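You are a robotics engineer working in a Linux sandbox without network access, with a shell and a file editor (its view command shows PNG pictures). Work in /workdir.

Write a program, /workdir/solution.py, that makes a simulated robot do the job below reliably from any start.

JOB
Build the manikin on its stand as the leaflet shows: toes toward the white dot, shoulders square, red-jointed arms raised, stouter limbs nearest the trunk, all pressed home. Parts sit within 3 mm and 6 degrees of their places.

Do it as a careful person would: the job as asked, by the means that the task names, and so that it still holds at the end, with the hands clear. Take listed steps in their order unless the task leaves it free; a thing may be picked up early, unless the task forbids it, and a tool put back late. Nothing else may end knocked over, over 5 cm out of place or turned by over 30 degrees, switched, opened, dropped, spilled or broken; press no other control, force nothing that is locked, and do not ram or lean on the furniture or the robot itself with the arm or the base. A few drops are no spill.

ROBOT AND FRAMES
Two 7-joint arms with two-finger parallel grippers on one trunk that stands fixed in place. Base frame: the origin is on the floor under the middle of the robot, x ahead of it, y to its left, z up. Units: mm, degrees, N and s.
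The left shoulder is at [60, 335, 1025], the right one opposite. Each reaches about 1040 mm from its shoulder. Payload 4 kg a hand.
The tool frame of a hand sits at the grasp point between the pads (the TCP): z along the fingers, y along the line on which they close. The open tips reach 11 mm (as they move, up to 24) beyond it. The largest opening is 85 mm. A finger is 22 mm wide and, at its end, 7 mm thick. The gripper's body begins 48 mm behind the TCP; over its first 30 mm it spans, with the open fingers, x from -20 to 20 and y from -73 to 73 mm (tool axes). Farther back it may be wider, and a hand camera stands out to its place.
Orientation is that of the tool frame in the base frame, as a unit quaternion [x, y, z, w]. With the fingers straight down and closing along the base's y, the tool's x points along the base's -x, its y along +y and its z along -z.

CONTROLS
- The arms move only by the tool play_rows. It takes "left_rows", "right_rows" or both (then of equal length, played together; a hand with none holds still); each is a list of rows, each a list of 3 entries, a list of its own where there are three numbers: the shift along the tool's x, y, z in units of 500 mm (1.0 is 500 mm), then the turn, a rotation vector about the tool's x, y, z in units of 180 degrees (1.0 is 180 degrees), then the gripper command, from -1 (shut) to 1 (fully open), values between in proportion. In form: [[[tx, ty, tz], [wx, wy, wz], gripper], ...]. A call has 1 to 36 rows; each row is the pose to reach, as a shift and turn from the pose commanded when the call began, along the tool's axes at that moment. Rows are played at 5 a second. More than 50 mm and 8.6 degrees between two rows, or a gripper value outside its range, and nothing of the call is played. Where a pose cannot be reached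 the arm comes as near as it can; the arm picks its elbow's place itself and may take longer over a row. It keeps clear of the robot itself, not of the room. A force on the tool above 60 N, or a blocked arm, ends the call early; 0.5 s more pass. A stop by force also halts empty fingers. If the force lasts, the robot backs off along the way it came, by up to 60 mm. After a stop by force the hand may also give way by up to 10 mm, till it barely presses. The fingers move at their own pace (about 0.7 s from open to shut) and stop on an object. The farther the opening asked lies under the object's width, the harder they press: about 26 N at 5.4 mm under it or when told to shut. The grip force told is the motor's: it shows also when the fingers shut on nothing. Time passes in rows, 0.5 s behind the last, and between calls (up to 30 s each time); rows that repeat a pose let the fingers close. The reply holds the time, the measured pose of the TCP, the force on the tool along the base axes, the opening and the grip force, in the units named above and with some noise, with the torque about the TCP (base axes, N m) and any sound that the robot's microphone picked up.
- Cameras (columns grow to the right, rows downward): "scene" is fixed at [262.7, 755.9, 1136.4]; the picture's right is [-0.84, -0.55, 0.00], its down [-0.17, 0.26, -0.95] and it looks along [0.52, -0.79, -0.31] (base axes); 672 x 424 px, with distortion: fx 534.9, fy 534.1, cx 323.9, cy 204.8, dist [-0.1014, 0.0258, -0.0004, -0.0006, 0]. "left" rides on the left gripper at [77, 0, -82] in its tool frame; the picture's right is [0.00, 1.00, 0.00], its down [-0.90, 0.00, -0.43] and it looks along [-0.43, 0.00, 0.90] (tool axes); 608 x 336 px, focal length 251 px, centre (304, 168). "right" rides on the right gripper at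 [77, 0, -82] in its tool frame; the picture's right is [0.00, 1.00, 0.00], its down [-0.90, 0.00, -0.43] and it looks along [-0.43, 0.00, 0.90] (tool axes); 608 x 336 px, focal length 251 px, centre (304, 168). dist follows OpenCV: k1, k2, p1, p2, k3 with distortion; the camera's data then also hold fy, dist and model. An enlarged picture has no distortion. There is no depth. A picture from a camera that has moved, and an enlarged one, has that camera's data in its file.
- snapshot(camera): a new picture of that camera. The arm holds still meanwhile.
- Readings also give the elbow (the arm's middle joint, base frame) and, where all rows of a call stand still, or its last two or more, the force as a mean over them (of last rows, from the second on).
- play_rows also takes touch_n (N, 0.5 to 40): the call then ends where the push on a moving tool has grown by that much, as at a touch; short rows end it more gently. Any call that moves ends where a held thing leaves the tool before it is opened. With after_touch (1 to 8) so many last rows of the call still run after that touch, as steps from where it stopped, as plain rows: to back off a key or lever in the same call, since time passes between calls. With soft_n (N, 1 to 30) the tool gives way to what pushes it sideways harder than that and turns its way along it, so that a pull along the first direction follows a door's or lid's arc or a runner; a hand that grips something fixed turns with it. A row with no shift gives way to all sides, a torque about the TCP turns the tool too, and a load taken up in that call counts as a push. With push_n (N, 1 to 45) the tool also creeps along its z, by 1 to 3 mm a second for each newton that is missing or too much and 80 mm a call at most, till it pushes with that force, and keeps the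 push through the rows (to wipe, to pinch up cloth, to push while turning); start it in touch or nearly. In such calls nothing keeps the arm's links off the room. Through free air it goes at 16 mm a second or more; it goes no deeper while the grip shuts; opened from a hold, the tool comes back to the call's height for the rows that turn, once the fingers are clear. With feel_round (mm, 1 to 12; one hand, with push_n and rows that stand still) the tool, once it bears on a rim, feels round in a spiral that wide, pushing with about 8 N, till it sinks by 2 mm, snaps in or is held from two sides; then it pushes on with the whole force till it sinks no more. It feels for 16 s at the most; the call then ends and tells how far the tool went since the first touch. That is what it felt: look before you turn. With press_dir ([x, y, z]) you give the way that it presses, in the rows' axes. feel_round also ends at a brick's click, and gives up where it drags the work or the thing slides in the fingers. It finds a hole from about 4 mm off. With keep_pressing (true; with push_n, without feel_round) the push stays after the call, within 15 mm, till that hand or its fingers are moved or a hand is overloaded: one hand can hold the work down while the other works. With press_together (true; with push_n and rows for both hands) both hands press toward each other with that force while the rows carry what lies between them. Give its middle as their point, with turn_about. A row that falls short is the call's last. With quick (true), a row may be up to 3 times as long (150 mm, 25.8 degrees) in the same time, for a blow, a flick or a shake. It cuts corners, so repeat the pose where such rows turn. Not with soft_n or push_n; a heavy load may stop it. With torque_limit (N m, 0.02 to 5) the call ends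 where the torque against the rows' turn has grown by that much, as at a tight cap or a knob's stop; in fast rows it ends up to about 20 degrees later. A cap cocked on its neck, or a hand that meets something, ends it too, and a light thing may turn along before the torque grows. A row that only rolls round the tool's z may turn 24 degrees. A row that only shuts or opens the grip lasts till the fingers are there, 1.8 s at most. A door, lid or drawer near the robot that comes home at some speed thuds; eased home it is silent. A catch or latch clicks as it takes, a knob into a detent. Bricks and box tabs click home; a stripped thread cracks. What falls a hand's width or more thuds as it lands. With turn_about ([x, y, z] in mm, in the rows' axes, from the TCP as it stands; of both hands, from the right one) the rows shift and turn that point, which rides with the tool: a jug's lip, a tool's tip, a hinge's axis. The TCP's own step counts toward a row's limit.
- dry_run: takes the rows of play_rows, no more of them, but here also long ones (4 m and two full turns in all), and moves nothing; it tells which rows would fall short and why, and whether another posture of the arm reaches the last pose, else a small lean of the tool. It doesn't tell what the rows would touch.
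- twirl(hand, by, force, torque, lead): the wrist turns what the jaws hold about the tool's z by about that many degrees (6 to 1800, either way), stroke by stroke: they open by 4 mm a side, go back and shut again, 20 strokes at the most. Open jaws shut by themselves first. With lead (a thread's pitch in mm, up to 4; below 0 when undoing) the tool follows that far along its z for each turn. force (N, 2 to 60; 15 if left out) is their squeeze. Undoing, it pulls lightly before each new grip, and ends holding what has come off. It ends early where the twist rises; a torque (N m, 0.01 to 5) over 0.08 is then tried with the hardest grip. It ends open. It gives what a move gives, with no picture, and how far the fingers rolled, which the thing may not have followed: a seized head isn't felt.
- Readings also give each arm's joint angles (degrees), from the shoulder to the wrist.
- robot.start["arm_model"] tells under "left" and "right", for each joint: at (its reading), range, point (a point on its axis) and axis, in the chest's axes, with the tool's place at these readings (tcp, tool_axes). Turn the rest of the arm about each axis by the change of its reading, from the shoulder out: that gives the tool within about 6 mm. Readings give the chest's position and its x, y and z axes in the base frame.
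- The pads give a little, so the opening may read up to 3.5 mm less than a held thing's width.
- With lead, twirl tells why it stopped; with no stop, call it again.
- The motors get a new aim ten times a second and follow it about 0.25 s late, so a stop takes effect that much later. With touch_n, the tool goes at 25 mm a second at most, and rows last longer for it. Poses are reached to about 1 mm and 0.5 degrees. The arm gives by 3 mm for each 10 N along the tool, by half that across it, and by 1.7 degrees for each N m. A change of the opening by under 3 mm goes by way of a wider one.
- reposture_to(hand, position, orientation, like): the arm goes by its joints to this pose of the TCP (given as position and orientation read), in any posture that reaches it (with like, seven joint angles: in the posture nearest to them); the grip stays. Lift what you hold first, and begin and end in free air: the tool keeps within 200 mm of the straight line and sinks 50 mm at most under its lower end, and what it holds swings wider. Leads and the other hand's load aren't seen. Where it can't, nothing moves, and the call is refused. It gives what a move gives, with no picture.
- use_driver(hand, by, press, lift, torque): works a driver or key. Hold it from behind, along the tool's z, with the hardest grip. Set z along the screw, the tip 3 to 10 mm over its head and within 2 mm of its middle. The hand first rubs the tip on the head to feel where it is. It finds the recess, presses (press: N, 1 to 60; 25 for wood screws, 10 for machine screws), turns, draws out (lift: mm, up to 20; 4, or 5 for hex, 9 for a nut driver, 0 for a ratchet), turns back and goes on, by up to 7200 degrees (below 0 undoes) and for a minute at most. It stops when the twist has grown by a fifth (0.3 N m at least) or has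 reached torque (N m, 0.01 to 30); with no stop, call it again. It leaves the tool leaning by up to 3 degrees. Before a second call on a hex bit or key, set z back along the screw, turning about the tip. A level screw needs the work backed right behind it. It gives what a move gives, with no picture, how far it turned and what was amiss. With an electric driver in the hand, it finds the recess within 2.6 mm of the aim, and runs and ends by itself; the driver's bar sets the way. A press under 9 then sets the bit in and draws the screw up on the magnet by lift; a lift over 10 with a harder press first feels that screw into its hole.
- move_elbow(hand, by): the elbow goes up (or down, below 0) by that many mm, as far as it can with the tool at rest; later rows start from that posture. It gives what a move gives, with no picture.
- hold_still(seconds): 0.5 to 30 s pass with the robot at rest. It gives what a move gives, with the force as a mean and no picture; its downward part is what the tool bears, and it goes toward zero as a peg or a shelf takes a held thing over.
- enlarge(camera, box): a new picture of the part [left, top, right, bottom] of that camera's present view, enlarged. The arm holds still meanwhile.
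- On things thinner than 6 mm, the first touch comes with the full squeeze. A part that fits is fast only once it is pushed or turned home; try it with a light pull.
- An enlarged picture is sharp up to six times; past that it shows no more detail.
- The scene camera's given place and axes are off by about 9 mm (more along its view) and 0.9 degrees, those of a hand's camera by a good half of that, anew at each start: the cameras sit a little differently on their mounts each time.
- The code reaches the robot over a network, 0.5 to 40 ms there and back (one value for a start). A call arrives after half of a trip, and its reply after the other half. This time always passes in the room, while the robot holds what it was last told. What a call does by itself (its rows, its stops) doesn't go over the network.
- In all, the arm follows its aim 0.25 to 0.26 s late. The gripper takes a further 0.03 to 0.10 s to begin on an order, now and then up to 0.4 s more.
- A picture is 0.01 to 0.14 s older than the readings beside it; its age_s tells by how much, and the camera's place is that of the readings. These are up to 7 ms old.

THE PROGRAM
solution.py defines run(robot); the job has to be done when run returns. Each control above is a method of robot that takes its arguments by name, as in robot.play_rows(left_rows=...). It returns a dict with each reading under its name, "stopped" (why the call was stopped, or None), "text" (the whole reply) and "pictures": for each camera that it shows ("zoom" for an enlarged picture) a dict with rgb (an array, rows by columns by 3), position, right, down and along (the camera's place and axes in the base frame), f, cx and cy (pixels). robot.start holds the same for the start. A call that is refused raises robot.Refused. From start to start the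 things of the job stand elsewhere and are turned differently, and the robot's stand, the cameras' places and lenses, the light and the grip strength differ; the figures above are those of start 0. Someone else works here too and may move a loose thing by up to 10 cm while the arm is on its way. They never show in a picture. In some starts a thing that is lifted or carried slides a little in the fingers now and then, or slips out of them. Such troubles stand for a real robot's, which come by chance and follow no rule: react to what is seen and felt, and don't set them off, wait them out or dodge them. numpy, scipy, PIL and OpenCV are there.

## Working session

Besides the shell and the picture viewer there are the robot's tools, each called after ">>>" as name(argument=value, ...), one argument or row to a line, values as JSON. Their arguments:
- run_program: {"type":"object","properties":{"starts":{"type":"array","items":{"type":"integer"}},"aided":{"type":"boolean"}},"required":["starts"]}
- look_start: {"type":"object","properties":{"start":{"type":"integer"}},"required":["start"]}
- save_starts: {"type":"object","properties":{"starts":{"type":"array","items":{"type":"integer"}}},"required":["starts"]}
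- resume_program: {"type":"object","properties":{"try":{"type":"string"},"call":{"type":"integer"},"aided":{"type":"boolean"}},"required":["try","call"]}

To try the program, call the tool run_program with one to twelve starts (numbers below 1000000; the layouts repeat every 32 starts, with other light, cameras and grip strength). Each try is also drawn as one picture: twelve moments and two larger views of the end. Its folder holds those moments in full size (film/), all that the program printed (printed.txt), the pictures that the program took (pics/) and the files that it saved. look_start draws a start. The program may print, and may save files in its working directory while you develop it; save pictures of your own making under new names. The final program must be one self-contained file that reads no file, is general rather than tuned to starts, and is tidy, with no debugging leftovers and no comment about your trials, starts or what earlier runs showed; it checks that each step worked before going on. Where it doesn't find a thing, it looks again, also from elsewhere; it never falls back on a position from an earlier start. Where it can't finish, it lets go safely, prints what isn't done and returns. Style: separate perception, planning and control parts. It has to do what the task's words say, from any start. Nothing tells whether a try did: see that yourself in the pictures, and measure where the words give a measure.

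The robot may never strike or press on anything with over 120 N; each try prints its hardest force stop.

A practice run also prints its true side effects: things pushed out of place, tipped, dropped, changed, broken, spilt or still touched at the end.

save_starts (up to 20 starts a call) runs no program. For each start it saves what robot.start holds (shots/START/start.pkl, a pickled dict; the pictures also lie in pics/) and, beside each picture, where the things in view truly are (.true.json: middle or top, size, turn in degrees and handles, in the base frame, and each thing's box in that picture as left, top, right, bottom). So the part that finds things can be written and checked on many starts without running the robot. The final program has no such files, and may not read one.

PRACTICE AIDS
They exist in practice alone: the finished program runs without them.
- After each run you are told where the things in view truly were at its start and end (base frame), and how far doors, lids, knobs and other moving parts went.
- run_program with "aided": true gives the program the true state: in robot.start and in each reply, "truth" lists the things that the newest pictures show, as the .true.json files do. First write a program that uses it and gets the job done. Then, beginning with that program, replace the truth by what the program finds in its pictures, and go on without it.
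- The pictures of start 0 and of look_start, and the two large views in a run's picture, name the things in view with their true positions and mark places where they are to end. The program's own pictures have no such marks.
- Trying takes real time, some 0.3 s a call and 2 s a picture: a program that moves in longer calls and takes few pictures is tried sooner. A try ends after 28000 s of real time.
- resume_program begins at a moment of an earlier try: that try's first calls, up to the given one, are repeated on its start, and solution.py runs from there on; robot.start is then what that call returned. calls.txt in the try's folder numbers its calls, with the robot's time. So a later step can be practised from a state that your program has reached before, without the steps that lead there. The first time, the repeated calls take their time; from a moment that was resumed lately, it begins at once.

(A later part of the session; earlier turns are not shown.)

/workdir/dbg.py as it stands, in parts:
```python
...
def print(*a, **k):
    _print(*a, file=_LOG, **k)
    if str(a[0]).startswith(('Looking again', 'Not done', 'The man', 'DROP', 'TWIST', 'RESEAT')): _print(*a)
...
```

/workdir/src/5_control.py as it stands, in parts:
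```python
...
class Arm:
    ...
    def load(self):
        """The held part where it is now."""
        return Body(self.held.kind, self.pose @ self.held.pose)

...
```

>>> run_program(
  starts=[19],
  aided=true,
)

```text
start 19: the program crashed; ended at 66 s after 35 calls; force stops 0; side effects: none; picture: runs/031_start19/film.png
truly, at the start (base frame, mm): manikin stand middle [760.0, -1.0, 753.0], turned -116.0 degrees; manikin hip block middle [743.0, 284.0, 764.0], turned -89.0 degrees; manikin foot middle [656.0, 233.0, 759.0], turned -89.0 degrees; manikin shin middle [744.0, 194.0, 775.0], turned -89.0 degrees; manikin thigh middle [742.0, 374.0, 779.0], turned -89.0 degrees; manikin foot middle [673.0, -211.0, 759.0], turned -84.0 degrees; manikin shin middle [761.0, -211.0, 775.0], turned -84.0 degrees; manikin thigh middle [781.0, -390.0, 779.0], turned -84.0 degrees; manikin waist ball middle [662.0, 333.0, 760.0], turned -89.0 degrees; manikin chest middle [771.0, -301.0, 772.0], turned -84.0 degrees; manikin head middle [697.0, -359.0, 767.0], turned -84.0 degrees; manikin upper arm middle [664.0, 183.0, 771.0], turned -89.0 degrees; manikin forearm middle [661.0, 383.0, 768.0], turned -89.0 degrees; manikin hand middle [663.0, 283.0, 762.0], turned -89.0 degrees; manikin upper arm middle [691.0, -310.0, 771.0], turned -84.0 degrees; manikin forearm middle [703.0, -409.0, 768.0], turned -84.0 degrees
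truly, at the end (base frame, mm): manikin stand middle [760.0, -1.0, 753.0], turned -116.0 degrees; manikin hip block middle [743.0, 284.0, 764.0], turned -89.0 degrees; manikin foot middle [656.0, 233.0, 759.0], turned -89.0 degrees; manikin shin middle [744.0, 194.0, 775.0], turned -89.0 degrees; manikin thigh middle [742.0, 374.0, 779.0], turned -89.0 degrees; manikin foot middle [673.0, -211.0, 759.0], turned -84.0 degrees; manikin shin middle [761.0, -211.0, 775.0], turned -84.0 degrees; manikin thigh middle [781.0, -390.0, 779.0], turned -84.0 degrees; manikin waist ball middle [662.0, 333.0, 760.0], turned -89.0 degrees; manikin chest middle [771.0, -301.0, 772.0], turned -84.0 degrees; manikin head middle [697.0, -359.0, 767.0], turned -84.0 degrees; manikin upper arm middle [664.0, 183.0, 771.0], turned -89.0 degrees; manikin forearm middle [661.0, 383.0, 768.0], turned -89.0 degrees; manikin hand middle [663.0, 283.0, 762.0], turned -89.0 degrees; manikin upper arm middle [691.0, -310.0, 771.0], turned -84.0 degrees; manikin forearm middle [703.0, -409.0, 768.0], turned -84.0 degrees
25 45 True tcp z 764.8 model low 740.0 [-11.   12.5  24.1] F [-0.6  0.3  0.7] lever x 0 y -15 [-35.8  64.7 -29.3  81.8 133.1   6.  -99.7]
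25 60 True tcp z 761.6 model low 740.0 [-11.  -19.5  24.1] F [0.1 0.5 0.4] lever x 25 y -125 [-53.8  85.4 -60.8  89.5 164.1  28.6 -96.4]
25 66 True tcp z 759.9 model low 740.1 [-11.  -19.5  24.1] F [-0.2  0.1  0.7] lever x -14 y 43 [-58.8  98.4 -73.   91.  170.8  33.5 -84.2]
25 70 True tcp z 761.2 model low 742.6 [-11.   12.5  24.1] F [ 0.5 -0.1  0.5] lever x -87 y 22 [-60.6 105.3 -78.7  91.2 175.3  33.7 -78.5]
25 74 True tcp z 767.8 model low 750.5 [-11.  -19.5  24.1] F [-0.5 -0.   0.2] lever x -83 y 83 [-62.1 115.6 -89.2  91.7 175.2  33.5 -64. ]
25 80 False tcp z 776.4 model low 753.8 [-38. -45. -78.] F [ 0.3 -0.3  1.2] lever x -72 y 0 [ -62.2  126.3 -100.5   91.   174.6   29.5  -48.4]
Traceback (most recent call last):
  File "solution.py", line 1700, in run
    L.go(shift((765 - low) * UP) @ t)
    ~~~~^^^^^^^^^^^^^^^^^^^^^^^^^^^^^
  File "solution.py", line 1083, in go
    raise Setback(f"the {self.name} arm does not reach its pose")
<run_path>.Setback: the left arm does not reach its pose
```

View /workdir/v/a.png

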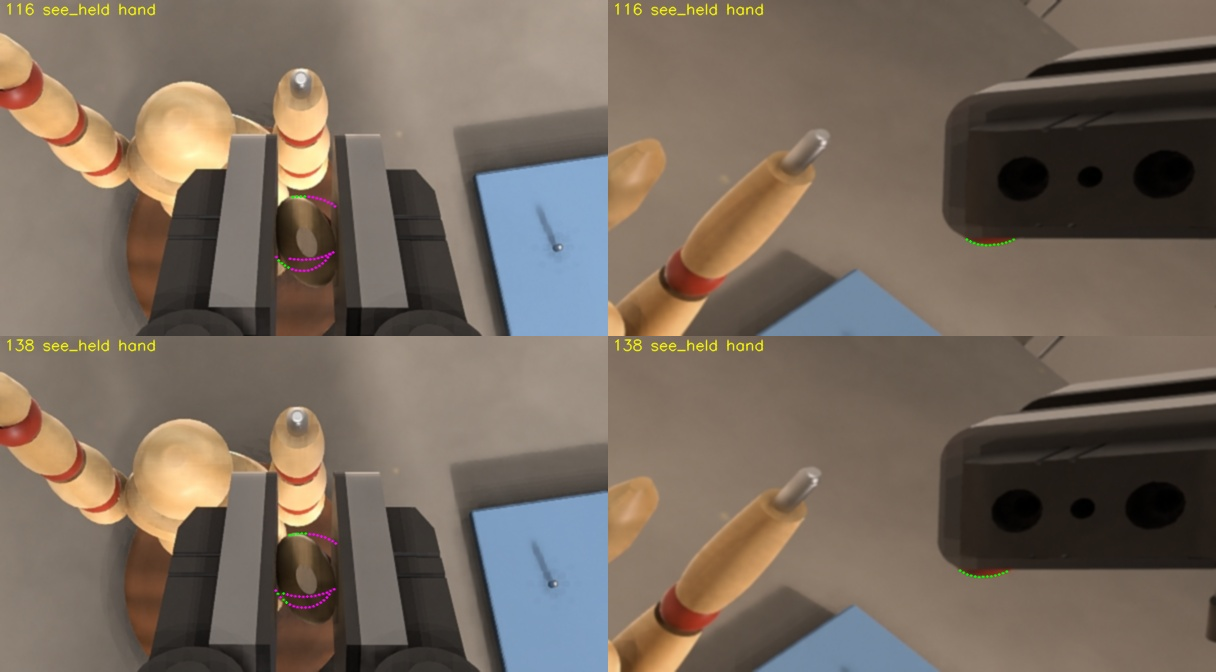

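```bash
cd /workdir && ls runs/031_start19/film; python - <<'E'
from PIL import Image
import glob
fs=sorted(glob.glob('runs/031_start19/film/*.png'))
im=Image.open(fs[-2]); print(im.size)
o=Image.new('RGB',(im.width*2,im.height)); o.paste(im,(0,0)); o.paste(Image.open(fs[-1]),(im.width,0)); o.thumbnail((1400,900)); o.save('v/a.png')
E
```

```text
00_0s.png
01_15s.png
02_22s.png
03_28s.png
04_33s.png
05_39s.png
06_44s.png
07_49s.png
08_55s.png
09_60s.png
10_66s.png
11_66s.png
(640, 400)
```

View /workdir/v/a.png

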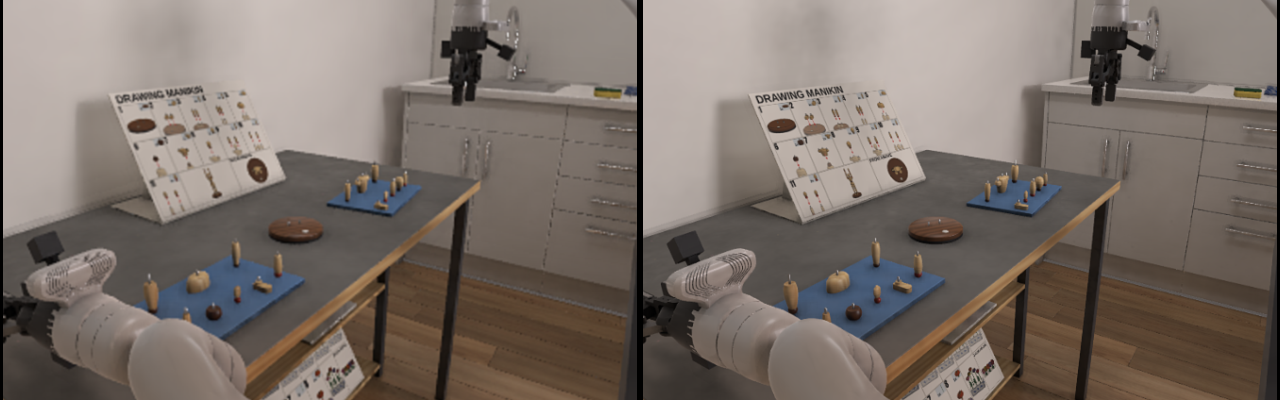

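```bash
cd /workdir && cat > lastscan.py <<'E'
# tile the zooms of the last survey's first lookout that are near a point
import sys,glob,json,numpy as np,cv2
run=sys.argv[1]; P=np.array(list(map(float,sys.argv[2:5]))); n=int(sys.argv[5]); out=[]
fs=sorted(glob.glob(f'runs/{run}/pics/*.json'),key=lambda f:int(f.split('/')[-1].split('_')[0]))
for f in fs[::-1]:
    if 'true' in f or 'scene' in f: continue
    j=json.load(open(f)); d=P-j['position']; z=d@j['along']
    if z<30: continue
    u=j['cx']+j['f']*(d@j['right'])/z; v=j['cy']+j['f']*(d@j['down'])/z
    if 20<u<588 and 20<v<316 and j['f']/z>float(sys.argv[6]):
        im=cv2.imread(f[:-5]+'.png'); s=j['f']/z; r=45*s
        c=cv2.warpAffine(im,np.array([[150/r,0,150-u*150/r],[0,150/r,150-v*150/r]]),(300,300),flags=cv2.INTER_CUBIC)
        cv2.putText(c,run[4:]+' '+f.split('/')[-1][:-5]+' %.1f'%s,(3,12),0,.45,(0,255,255),1); out.append(c)
        if len(out)==n: break
out+= [np.zeros((300,300,3),np.uint8)]*(n-len(out))
cv2.imwrite(sys.argv[7],np.hstack(out))
E
python lastscan.py 030_start0 733 342 775 4 1.5 v/1.png; python lastscan.py 030_start15 696 -185 775 4 1.5 v/2.png; python lastscan.py 030_start17 764 49 767 4 1.5 v/3.png;  python lastscan.py 030_start16 758 14 896 4 1.5 v/4.png; python lastscan.py 030_start18 645 298 760 4 1.5 v/5.png; python -c "
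import cv2,numpy as np
cv2.imwrite('v/a.png',np.vstack([cv2.imread(f'v/{i}.png') for i in range(1,6)]))"; grep "examine waist" runs/030_start16/log.txt | head -3; tail -30 runs/030_start18/log.txt | grep "waist" | cut -c1-200; tail -60 runs/030_start0/log.txt | grep "  id" | tail -22 | cut -c1-60 | paste - -
```

```text
  fit73 examine waist ball [-0. -0.  0.  0.  0. -0.] 0.00 [] at [758.5   13.19 885.39] tilt 0.0
  fit82 examine waist ball [ 0. -0.  0.  0.  0. -0.] 0.00 [] at [758.54  13.3  885.39] tilt 0.0
  fit91 examine waist ball [-0.  0.  0.  0.  0.  0.] 0.00 [] at [758.55  13.47 885.39] tilt 0.0
  fit195 examine waist ball [ 0.  0. -0.  0.  0. -0.] 0.00 [] at [750.27  -3.31 884.62] tilt 0.0
  DEV waist ball (0, 125) None False
  id [648. 297. 762.] 1.91 ('waist ball', False, array([649., 297., 760.]))
  SURVEY wanted {} lying [('waist ball', array([649., 297., 760.]), 134)]
  TRUTH waist ball {((645.0, 298.0, 760.0), -67.0)}
RELAY waist ball left at [649. 297. 760.] to [620. 115. 756.] az -166 90 lean 19 19 cost 10.1
  fit196 see_part waist ball [ 0.69 -0.18 -0.08 -3.59  0.1  -7.66] 0.47 [(140, 47)] at [644.43 296.23 764.76] tilt 134.5
Looking again: the waist ball is not where it was.
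Not done: one waist ball is not mounted; one chest is not mounted; one head is not mounted; one upper arm is not mounted; one upper arm is not mounted; one forearm is not mounted; one forearm is not m
  id [740. 264. 762.] 1.98 ('hip block', True, array([744., 	  id [745. 346. 762.] 0 None
  id [555. 282. 762.] 0 None	  id [655. 302. 762.] 1.94 ('waist ball', True, array([658.,
  id [653. 352. 762.] 1.96 ('forearm', True, array([651., 35	  id [ 694. -257.  762.] 1.97 ('hand', True, array([ 694., -
  id [ 695. -307.  762.] 1.97 ('upper arm', True, array([ 69	  id [ 691. -358.  762.] 1.97 ('head', True, array([ 685., -
  id [ 779. -314.  762.] 1.94 ('chest', True, array([ 769., 	  id [ 684. -408.  762.] 1.95 ('forearm', True, array([ 681.
  id [747. 351. 762.] 0 None	  id [ 551. -533.  762.] 0 None
  id [742. 337. 762.] 0 None	  id [ 556. -110.  762.] 0 None
  id [919.  33. 762.] 0 None	  id [742. 351. 762.] 0 None
  id [560. 365. 762.] 0 None	  id [917.  31. 762.] 0 None
  id [568. 131. 762.] 0 None	  id [954. 123. 762.] 0 None
  id [955. 154. 762.] 0 None	  id [ 565. -131.  762.] 0 None
```

View /workdir/v/a.png

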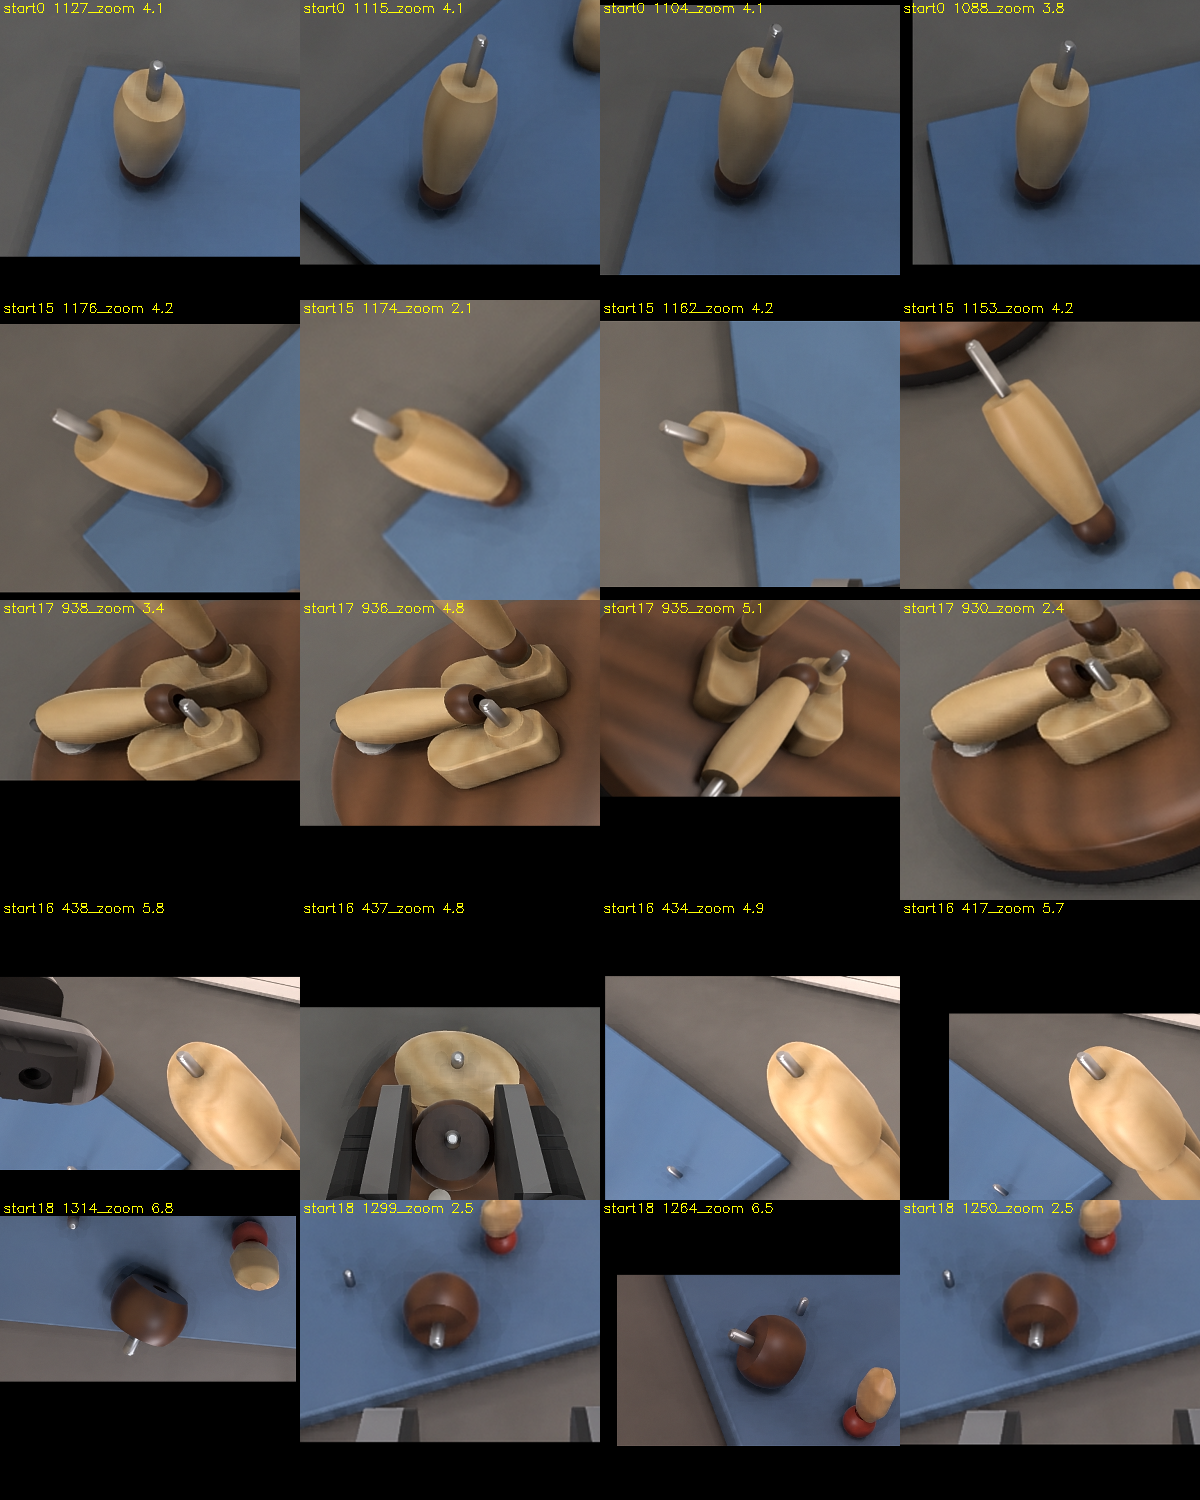

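```bash
cd /workdir && for s in 14 18; do echo "== $s"; grep -A16 "^RESEAT foot 1[45].[0-9] True" runs/030_start$s/log.txt | grep -v "  id \|STATE" | cut -c1-130 | head -11; done; echo; grep -A6 "^DROP foot" runs/030_start1[48]/log.txt | grep -v "  id " | cut -c17-170; echo; grep "TRUTH\|SURVEY" runs/030_start13/log.txt | tail -2; grep -B3 "^Looking again: the figure is not" runs/030_start1/log.txt | tail -12 | cut -c1-150; grep -B14 -A12 "^RESEAT hip block -0.1" runs/030_start1/log.txt | cut -c1-130
```

```text
== 14
RESEAT foot 15.1 True
  fit30 see_part foot [ 0.81 -1.58 -0.   -0.    0.    6.38] 0.98 [(164, 97)] at [743.05 -60.07 757.61] tilt 0.0
  fit31 see_part foot [ 0.02 -0.07 -0.01 -0.    0.   -0.15] 0.99 [(200, 99)] at [743.08 -60.16 757.6 ] tilt 0.0
  fingers left 0 29.6 44.3 [0.42 0.37 0.16] [ -9.  89. -81.  66.  73.  39.  17.] 378.1
  above [-0.25  0.54  1.1 ]
     [-0.25  0.54  1.1 ] [-0.7  0.2  2.7] 29.6 0
     [-0.25  0.54  1.1 ] [-0.8  0.1  2.8] 29.6 0
     [-0.25  0.44  1.1 ] [-2.9  2.8  5.4] 29.6 0
     [-0.25  0.44  0.9 ] [-1.7  2.   7.7] 29.6 0
     unload [ 2.6 -1.2  2.2] 29.6 0
     unload [ 2.7 -1.   1.8] 29.6 0
== 18
RESEAT foot 14.0 True
  fit33 see_part foot [-2.71 -2.85 -0.01 -0.    0.    8.6 ] 0.97 [(157, 97)] at [756.52   8.38 758.18] tilt 0.0
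  fit34 see_part foot [ 0.29  0.43 -0.02 -0.    0.    0.27] 1.00 [(202, 99)] at [756.79   8.84 758.16] tilt 0.0
  fingers left 0 29.4 41.7 [0.36 0.07 0.12] [-16.  85. -75.  71.  70.  34.  15.] 408.7
  above [0.43 0.42 0.34]
     [0.33 0.42 0.34] [ 1.2 -0.1  1.6] 29.4 0
     [0.33 0.42 0.24] [0.9 0.7 4.8] 29.4 0
     [0.33 0.42 0.24] [0.7 0.7 5.7] 29.4 0
     [0.33 0.52 0.24] [-1.6  1.5  9.3] 29.4 0
     unload [0.8 0.1 4. ] 29.4 0
     unload [ 1.  -0.7  1.2] 29.4 0

/log.txt:DROP foot [728. -60. 773.]
/log.txt-Looking again: the foot was let fall.
/log.txt-  fit8 <genexpr> stand [-0.72 -0.05 -0.    0.    0.   -0.69] 0.73 [(260, 76), (256, 69)] at [736.24 -47.51 757.41] tilt 0.0
/log.txt-  fit9 examine foot [ 0.19 -2.01 -0.64  0.01 -1.04 13.45] 0.78 [(152, 73), (140, 83)] at [735.04 -60.21 758.91] tilt 1.0
/log.txt-  DEV foot (12.5, 0) None False
/log.txt-  fit10 examine foot [-0.45 -0.02  1.02  0.02 -0.01  7.98] 0.14 [(151, 23), (144, 4)] at [737.35 -34.11 760.43] tilt 0.0
/log.txt-  DEV foot (-12.5, 0) None False

/log.txt:DROP foot [754.   8. 778.]
/log.txt-Looking again: the foot was let fall.
/log.txt-  fit8 <genexpr> stand [-0.09 -0.16  0.   -0.    0.    0.08] 0.93 [(261, 95), (259, 91)] at [762.56  -4.01 757.62] tilt 0.0
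/log.txt-  fit9 examine foot [-1.19  2.06 -0.37  0.    0.03 -3.7 ] 0.18 [(140, 17), (146, 17)] at [762.51 -14.87 759.25] tilt 0.0
/log.txt-  DEV foot (12.5, 0) None False
/log.txt-  fit10 examine foot [-0.3   0.66 -0.35  0.07 -0.94 -1.74] 0.79 [(141, 79), (146, 79)] at [761.26   8.89 759.39] tilt 0.9
/log.txt-  DEV foot (-12.5, 0) None False

  SURVEY wanted {} lying [('hand', array([ 945., -229.,  744.]), 96)]
  TRUTH hand {((780.0, 47.0, 1013.0), -89.0)}
  fit112 see_bearers waist ball [ 0.  0.  0.  0.  0. -0.] 0.00 [] at [762.92 -58.11 882.5 ] tilt 0.0
Looking again: the figure is not where it was.
--
STATE 749 8
  fit123 see_bearers waist ball [ 0.22 -0.51  0.02 -0.    0.    0.  ] 0.97 [(101, 97)] at [762.96 -58.7  882.53] tilt 0.0
  fit124 see_bearers waist ball [ 0. -0.  0.  0.  0. -0.] 0.00 [] at [762.96 -58.7  882.5 ] tilt 0.0
Looking again: the figure is not where it was.
--
  fingers right 0 68.2 28.7 [ 0.23 -0.07  0.18] [  2.  58.  16.  66. -31.  55. -65.] 1121.2
  fit171 see_bearers waist ball [ 0.31 -0.44  0.02 -0.    0.    0.  ] 0.95 [(101, 95)] at [762.85 -58.5  882.52] tilt 0.0
  fit172 see_bearers waist ball [ 0. -0.  0.  0.  0. -0.] 0.00 [] at [762.85 -58.5  882.5 ] tilt 0.0
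Looking again: the figure is not where it was.
  fit78 see_part foot [ 0.07 -0.2   0.02 -0.   -0.   -0.23] 0.99 [(139, 99)] at [757.19 -47.09 757.53] tilt 0.0
  fingers left 0 29.7 28.9 [0.35 0.45 0.09] [ -7.  94. -92.  51.  65.  53.  43.] 573.8
  above [-0.54  0.07 -0.08]
     [-0.54  0.07 -0.08] [-0.3  0.6  2.6] 29.7 0
     [-0.54  0.07 -0.18] [-0.9  0.4  3.8] 29.7 0
     [-0.54  0.07 -0.18] [-1.8  1.6  6. ] 29.7 0
     [-0.54  0.07 -0.28] [-0.   0.9  7.3] 29.7 0
     unload [-1.   1.3  4.6] 29.7 0
     unload [ 2.8 -0.6  1.4] 29.7 0
     unload [ 0.7 -0.3  2. ] 29.7 0
  fingers left 33.2 33.5 0.2 [ 0.06 -0.3   0.86] [-10.  91. -84.  62.  71.  41.  24.] 586.1
  fit79 examine foot [-1.26 -0.68  0.97 -0.17 -0.06 -1.1 ] 0.98 [(143, 98), (102, 98)] at [756.49 -47.55 758.48] tilt 0.2
  DEV foot (-12.5, 0) -1.1 False
STATE 515 7
RESEAT hip block -0.1 True
  fit80 see_part hip block [ 0.35  0.17  0.03  0.   -0.    8.27] 0.99 [(126, 99)] at [762.7  -58.15 860.53] tilt 0.0
  fit81 see_part hip block [ 0.43 -0.06  0.03 -0.   -0.   -0.81] 0.99 [(112, 99)] at [763.13 -58.21 860.56] tilt 0.0
  fingers left 0 25.5 29.1 [-0.18 -0.06 -0.17] [ -8.  80. -83.  62.  70.  44.  10.] 599.0
  above [0.06 0.25 0.78]
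     [0.16 0.25 0.58] [-0.2 -0.2  0.5] 25.5 0
     [0.26 0.15 0.48] [-0.6 -0.2  4.2] 25.5 0
     [ 0.46 -0.05  0.48] [-0.8  0.3  6. ] 25.5 0
     unload [-0.4  0.1  2.8] 25.5 0
     unload [0.1 0.4 2.3] 25.5 0
  fingers left 29.0 29.0 0.0 [0.18 0.04 0.26] [ -7.  83. -89.  56.  67.  50.  24.] 608.1
  fit82 examine hip block [ 0.74 -0.09  0.48  0.06  0.07  7.7 ] 0.97 [(113, 99), (162, 96)] at [763.07 -58.39 860.98] tilt 0.1
  DEV hip block (0, 103) 7.7 False
```

```bash
cd /workdir && ls && wc -l src/*.py && cat mk.sh && cat src/1_model.py
```

```text
base.py
cal.pkl
cal0.py
cal1.py
dbg.py
dev.py
drill.py
exp.sh
fitmodel.py
geo.py
lastscan.py
log.txt
mk.sh
pics
reach.py
rect.py
rect2.py
resume.txt
runs
shots
solution.py
src
src_v25
src_v29
start0
t1.py
t10.py
t11.py
t12.py
t2.py
t3.py
t4.py
t5.py
t6.py
t7.py
t8.py
t9.py
tile.py
v
  341 src/1_model.py
  208 src/2_perception.py
  143 src/3_finding.py
  301 src/4_planning.py
  227 src/5_control.py
  466 src/6_job.py
 1686 total
cd /workdir; cat src/[1-8]*.py > solution.py; [ "$1" = final ] || cat dbg.py >> solution.py
[ "$1" = drill ] && { echo "_DRILL, _SEED = ($2, $3), ${4:-0}" >> solution.py; cat drill.py >> solution.py; }
python -c "import solution"
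"""Builds the drawing manikin on its stand, in the order of its leaflet.

Model:       the shapes of the parts and of the gripper.
Perception:  finds the parts and fits their outlines to the hand cameras' pictures.
Planning:    chooses hand, grasp and route by reach and clearance.
Control:     moves the arms, grips, and presses parts home by feel.
Job:         ties these together and checks each step.

Lengths are in mm, angles in degrees, forces in N.  A pose is a 4 x 4 matrix.
"""
import itertools
import re
from collections import Counter
from dataclasses import dataclass, field
from functools import cache, cached_property

import cv2
import numpy as np
from scipy.optimize import least_squares
from scipy.spatial import ConvexHull
from scipy.spatial.transform import Rotation

# ======================================================================== geometry

UP = np.array([0.0, 0.0, 1.0])


def frame(rotation=np.eye(3), origin=(0, 0, 0)):
    pose = np.eye(4)
    pose[:3, :3], pose[:3, 3] = rotation, origin
    return pose


def turn(axes, angles):
    return frame(Rotation.from_euler(axes, angles, degrees=True).as_matrix())


def shift(*offset):
    return frame(origin=np.hstack(offset))


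def apply(pose, points):
    """Maps points by a pose, or by each of a stack of poses."""
    points = np.asarray(points, float)
    if points.ndim == 1:
        return pose[..., :3, :3] @ points + pose[..., :3, 3]
    return points @ np.swapaxes(pose[..., :3, :3], -1, -2) + pose[..., None, :3, 3]


def inverse(pose):
    return np.linalg.inv(pose)


def pose_of(step):
    """The pose(s) for a shift and a rotation vector, six numbers each."""
    step = np.asarray(step, float)
    pose = np.zeros(step.shape[:-1] + (4, 4))
    pose[..., :3, :3] = Rotation.from_rotvec(step[..., 3:], degrees=True).as_matrix()
    pose[..., :3, 3], pose[..., 3, 3] = step[..., :3], 1
    return pose


def step_of(pose):
    return np.r_[pose[:3, 3], Rotation.from_matrix(pose[:3, :3]).as_rotvec(degrees=True)]


def unit(vector):
    return vector / np.linalg.norm(vector, axis=-1, keepdims=True)


def angle_between(a, b):
    return np.degrees(np.arccos(np.clip((unit(a) * unit(b)).sum(-1), -1, 1)))


def bearing(vector):
    return np.degrees(np.arctan2(vector[..., 1], vector[..., 0]))


def wrapped(angle, period=360):
    return (angle + period / 2) % period - period / 2


def levelled(pose):
    return shift(pose[:3, 3]) @ turn("z", bearing(pose[:3, 0]))


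def leaning(heading, lean):
    """Tool orientation with level jaws and the camera on top, leaning forward from straight down."""
    return turn("ZY", [heading, -lean]) @ np.diag([1.0, -1, -1, 1])


# =========================================================================== model

USUAL_TABLE_HEIGHT = 740.0
STAND_HEIGHT, STAND_RADIUS, MAT_HEIGHT = 18.0, 55.0, 9.0
CAMERA_MOUNT = shift(77, 0, -82) @ turn("xyz", [-25.5, 0, 90])


class Piece:
    """A convex solid of one material."""

    def __init__(self, material, points):
        self.material, self.points = material, np.asarray(points, float)
        self.faces = np.unique(ConvexHull(self.points).equations.round(5), axis=0)
        self.centre = (self.points.min(0) + self.points.max(0)) / 2
        self.radius = np.linalg.norm(self.points - self.centre, axis=1).max()

    @cached_property
    def skin(self):
        """Points all over the surface, about 1.5 mm apart on a small piece."""
        spacing = max(1.5, self.radius / 14)
        corners = self.points[ConvexHull(self.points).simplices]
        shares = np.array([(a, b, 8 - a - b) for a in range(9) for b in range(9 - a)]) / 8
        points = (shares @ corners).reshape(-1, 3)
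        return points[np.unique((points / spacing).round(), axis=0, return_index=True)[1]]

    def crossing(self, origin, ends):
        """Where the rays from origin (at 0) through the ends (at 1) enter and leave the solid."""
        gap = -(self.faces[:, :3] @ origin + self.faces[:, 3])
        rate = (ends - origin) @ self.faces[:, :3].T
        at = gap / np.where(abs(rate) < 1e-9, 1e-9, rate)
        return np.where(rate < 0, at, -np.inf).max(1), np.where(rate >= 0, at, np.inf).min(1)


def lathe(material, profile, squash=1.0, at=(0, 0), sides=24):
    """A turned piece from (height, radius) pairs, squashed front to back."""
    angles = np.arange(sides) * 2 * np.pi / sides
    ring = np.c_[np.cos(angles), squash * np.sin(angles)]
    return Piece(material, np.concatenate([np.c_[at + r * ring, np.full(sides, z)] for z, r in profile]))


def ball(material, radius, centre, top=None):
    heights = np.linspace(0, top or centre + 0.8 * radius, 7)
    return lathe(material, [(z, np.sqrt(radius ** 2 - (z - centre) ** 2)) for z in heights])


def pin(base, length=8, at=(0, 0)):
    return lathe("steel", [(base, 2), (base + length - 1.6, 2), (base + length, 1.1)], at=at, sides=12)


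def sole():
    points = []
    for z, bevel in ((0, 0), (8.4, 0), (9.2, 0.8)):
        for half, end, corner, way in ((6.6, 8.2, 3.4, 1), (7.3, -22.8, 6.0, -1)):
            for side, angle in itertools.product((1, -1), np.linspace(0, np.pi / 2, 5)):
                points.append([side * (half - corner + (corner - bevel) * np.cos(angle)),
                               end + way * ((corner - bevel) * np.sin(angle) - corner), z])
    return Piece("wood", points)


def block(low, high):
    return Piece("black", list(itertools.product(*zip(low, high))))


class Kind:
    """A sort of part.  Its frame lies at the socket, z up along the pin, the front toward -y.

    period is the turn about z after which it looks the same, 0 for a round part."""

    def __init__(self, name, period, *pieces):
        self.name, self.period, self.pieces = name, period, pieces
        self.points = np.concatenate([piece.points for piece in pieces])
        self.solid = np.concatenate([piece.points for piece in pieces if piece.material != "steel"])
        self.centre = (self.solid.min(0) + self.solid.max(0)) / 2
        self.height = self.solid[:, 2].max()
        self.radius = np.linalg.norm(self.points - self.centre, axis=1).max()
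        self.turn_per_mm = np.degrees(1 / np.hypot(*self.solid[:, :2].T).max()) if period else 0.0
        self.pins = [np.r_[piece.centre[:2], piece.points[:, 2].min()] for piece in pieces if piece.material == "steel"]

    @cached_property
    def skin(self):
        return np.concatenate([piece.skin for piece in self.pieces])

    @cached_property
    def rests(self):
        """The orientations in which it lies still on a level surface, upright first."""
        masses = [ConvexHull(piece.points).volume * (4 if piece.material == "steel" else 1) for piece in self.pieces]
        weight = np.average([piece.centre for piece in self.pieces], 0, masses)
        rests = [np.eye(4)]
        for axis in "xy" if self.period == 360 else "x":
            heights = np.array([-apply(turn(axis, a), self.points - weight)[:, 2].min() for a in range(360)])
            for angle in range(20, 341 if self.period == 360 else 181):
                around = np.roll(heights, 20 - angle)[:41] - heights[angle]
                sideways = axis == "x" or abs(wrapped(angle - 90, 180)) < 10
                if sideways and around.argmin() == 20 and min(around[:20].max(), around[21:].max()) > 0.1:
                    rests.append(turn(axis, angle))
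        return rests

    def set_down(self, orientation, spot):
        """Its pose when it rests in that orientation with its middle above the spot."""
        middle = apply(orientation, self.centre)
        return shift(spot - np.r_[middle[:2], apply(orientation, self.points)[:, 2].min()]) @ orientation


STAND = Kind("stand", 360,
             lathe("brown", [(-12.1, 55), (-4.6, 54.9), (-2.3, 52.9), (0, 50)], at=(0, -6), sides=48),
             lathe("white", [(0.4, 6), (0.85, 6)], at=(0, -45)), pin(0, at=(12.5, 0)), pin(0, at=(-12.5, 0)))
FOOT = Kind("foot", 360, sole(), lathe("wood", [(9.2, 5.9), (13, 5.2)]), pin(13))
SHIN = Kind("shin", 0, ball("dark", 5.4, 4.1),
            lathe("wood", [(7, 4.9), (16, 6.07), (24, 6.83), (31, 7.2), (38, 6.8), (44, 5.5)]), pin(44))
THIGH = Kind("thigh", 0, ball("dark", 6.8, 5.1),
             lathe("wood", [(8, 5.95), (17, 7.85), (25, 9.14), (33, 9.79), (40, 9.45), (46, 8)]), pin(46, 15))
HIP = Kind("hip block", 180,
           lathe("wood", [(0, 21.57), (6, 21.86), (12, 21.09), (17, 19.92), (20, 17.04), (22, 14.05)], 0.6), pin(22))
WAIST = Kind("waist ball", 0, ball("dark", 11.33, 7.1, 14), pin(14))
CHEST = Kind("chest", 180,
             lathe("wood", [(0, 14.9), (10, 18), (20, 20.3), (29, 21.7), (36, 19), (39, 4)], 0.62), pin(39),
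             *[piece for x in (26.5, -26.5) for piece in (
                 lathe("wood", [(20.8, 2.7), (25, 7.5), (30.8, 7.5), (34, 5.5)], at=(x, 0)), pin(34, at=(x, 0)))])
HEAD = Kind("head", 0, ball("dark", 5.97, 4.6),
            lathe("wood", [(8.6, 5.6), (13.2, 9.07), (21.4, 11.47), (27.4, 11.43), (34, 8.13), (36.4, 3.5)]))
UPPER_ARM = Kind("upper arm", 0, ball("red", 6.25, 4.5),
                 lathe("wood", [(8, 5.67), (14, 6.89), (20, 7.18), (26, 6.73), (32, 5.95), (37, 5.14)]), pin(37))
FOREARM = Kind("forearm", 0, ball("red", 5.3, 3.86),
               lathe("wood", [(7, 4.89), (13, 5.67), (19, 5.54), (25, 4.96), (31, 4.16)]), pin(31))
HAND = Kind("hand", 180, ball("red", 5.09, 3.75),
            lathe("wood", [(9.2, 4.5), (15.2, 6.74), (23, 5.9), (27, 2.14)], 0.63))
PEG = Kind("peg", 0, lathe("black", [(0, 2), (7, 2)], sides=8))

# The leaflet's steps: the part, the height of its seat above the stand, and the seats' places across the figure.
LEAFLET = [(FOOT, 0, (12.5, -12.5)), (SHIN, 13, (12.5, -12.5)), (THIGH, 57, (12.5, -12.5)), (HIP, 103, (0,)),
           (WAIST, 125, (0,)), (CHEST, 139, (0,)), (HEAD, 178, (0,)), (UPPER_ARM, 173, (26.5, -26.5)),
           (FOREARM, 210, (26.5, -26.5)), (HAND, 241, (26.5, -26.5))]
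PARTS = [kind for kind, _, _ in LEAFLET]

# Where on each part the pads should bear: front to back, and height.
GRIP_POINTS = {FOOT: [(-1, 7.6), (-6, 9)], SHIN: [(0, 31)], THIGH: [(0, 34)], HIP: [(0, 12)], WAIST: [(0, 7.4)],
               CHEST: [(0, 28)], HEAD: [(0, 24.4)], UPPER_ARM: [(0, 19.5)], FOREARM: [(0, 15)], HAND: [(0, 16)]}


@dataclass(eq=False)
class Body:
    kind: Kind
    pose: np.ndarray

    @property
    def centre(self):
        return apply(self.pose, self.kind.centre)

    @property
    def points(self):
        return apply(self.pose, self.kind.points)

    @property
    def upright(self):
        return angle_between(self.pose[:3, 2], UP) < 8


def joined(bodies):
    """Several bodies as one, in the frame of the first."""
    pose = bodies[0].pose
    pieces = [Piece(piece.material, apply(inverse(pose) @ body.pose, piece.points)) for body in bodies for piece in body.kind.pieces]
    return Body(Kind(bodies[0].kind.name, 360, *pieces), pose)


class Figure:
    """The stand, and the parts on it by their places (across the figure, height)."""

    def __init__(self, stand):
        self.stand, self.parts = stand, {}

    @property
    def bodies(self):
        return [self.stand, *self.parts.values()]

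    def move(self, change):
        for body in self.bodies:
            body.pose = change @ body.pose

    def pins_at(self, place):
        """The pins that hold the part at this place, each with the body that it belongs to."""
        planned = apply(self.stand.pose, (place[0], 0, place[1]))
        pins = [(apply(body.pose, base), body) for body in self.bodies for base in body.kind.pins]
        return [(base, body) for base, body in pins if abs(base[2] - planned[2]) < 4 and np.linalg.norm(base - planned) < 17]

    def bearers(self, place):
        return [body for _, body in self.pins_at(place)]

    def seat(self, place):
        """Where a part belongs: square to the stand, on the pins that bear it."""
        return frame(self.stand.pose[:3, :3], np.mean([base for base, _ in self.pins_at(place)], 0))

    def put(self, place, kind, twist=0.0, gap=0.0):
        """Notes a part at its place, turned that far from square and standing that proud; what is above rides on it."""
        self.parts[place] = Body(kind, self.seat(place) @ shift(gap * UP) @ turn("z", twist))
        for other in sorted(self.parts, key=lambda other: other[1]):
            if other[1] > place[1] and self.bearers(other):
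                self.parts[other].pose = frame(self.parts[other].pose[:3, :3], self.seat(other)[:3, 3])

    def twist(self, part):
        """How far a part is turned from square."""
        period = part.kind.period
        return wrapped(bearing(part.pose[:3, 0]) - bearing(self.stand.pose[:3, 0]), period) if period else 0.0

    def open_steps(self):
        """The leaflet's steps that aren't done, each as the kind of part and its empty places."""
        steps = [(kind, [(x, height) for x in across if (x, height) not in self.parts]) for kind, height, across in LEAFLET]
        return [(kind, places) for kind, places in steps if places]


@dataclass
class Ground:
    """What parts rest on: the table's height, the stand, and the mats with their pegs."""
    table: float
    stand: Body
    mats: list = field(default_factory=list)
    pegs: list = field(default_factory=list)

    def level(self, points, margin=0.0):
        """The height of the ground under these points, with the raised things grown by the margin."""
        level = np.full(np.shape(points)[:-1], self.table)
        for mat in self.mats:
            on = (abs(apply(inverse(mat.pose), points)[..., :2]) < mat.kind.points[:, :2].max(0) + margin).all(-1)
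            level = np.where(on, self.table + MAT_HEIGHT, level)
        on = np.linalg.norm((points - self.stand.centre)[..., :2], axis=-1) < STAND_RADIUS + margin
        return np.where(on, self.table + STAND_HEIGHT, level)


def fingertip(opening):
    """How far the fingers reach beyond the TCP."""
    return np.sqrt(57.5 ** 2 - (opening / 2 - 5.5) ** 2) - 33


def gripper_boxes(opening):
    """The gripper, its camera and the wrist as boxes (low corner, high corner) in the tool frame."""
    half, tip = opening / 2, fingertip(opening)
    finger = [((-11, half, tip - 37.5), (11, half + 7, tip)),
              ((-7, half, tip - 12), (7, half + 11.5, tip - 6)),
              ((-7, half, tip - 38), (7, half + 13.5, tip - 11)),
              ((-19.5, half, tip - 50), (19.5, half + 32, tip - 36))]
    mirrored = [((x0, -y1, z0), (x1, -y0, z1)) for (x0, y0, z0), (x1, y1, z1) in finger]
    span = min(half + 47, 73)
    return np.array(finger + mirrored + [((-20, -span, -78), (20, span, tip - 50)), ((-38, -45, -170), (38, 45, -78)),
                                         ((-48, -48, -350), (48, 48, -170)), ((38, -22, -125), (102, 22, -70))])


def fingers(pose, opening):
    """The fingers as a body, for what they hide in a picture."""
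    return Body(Kind("fingers", 360, *[block(*box) for box in gripper_boxes(opening)[:9]]), pose)
```

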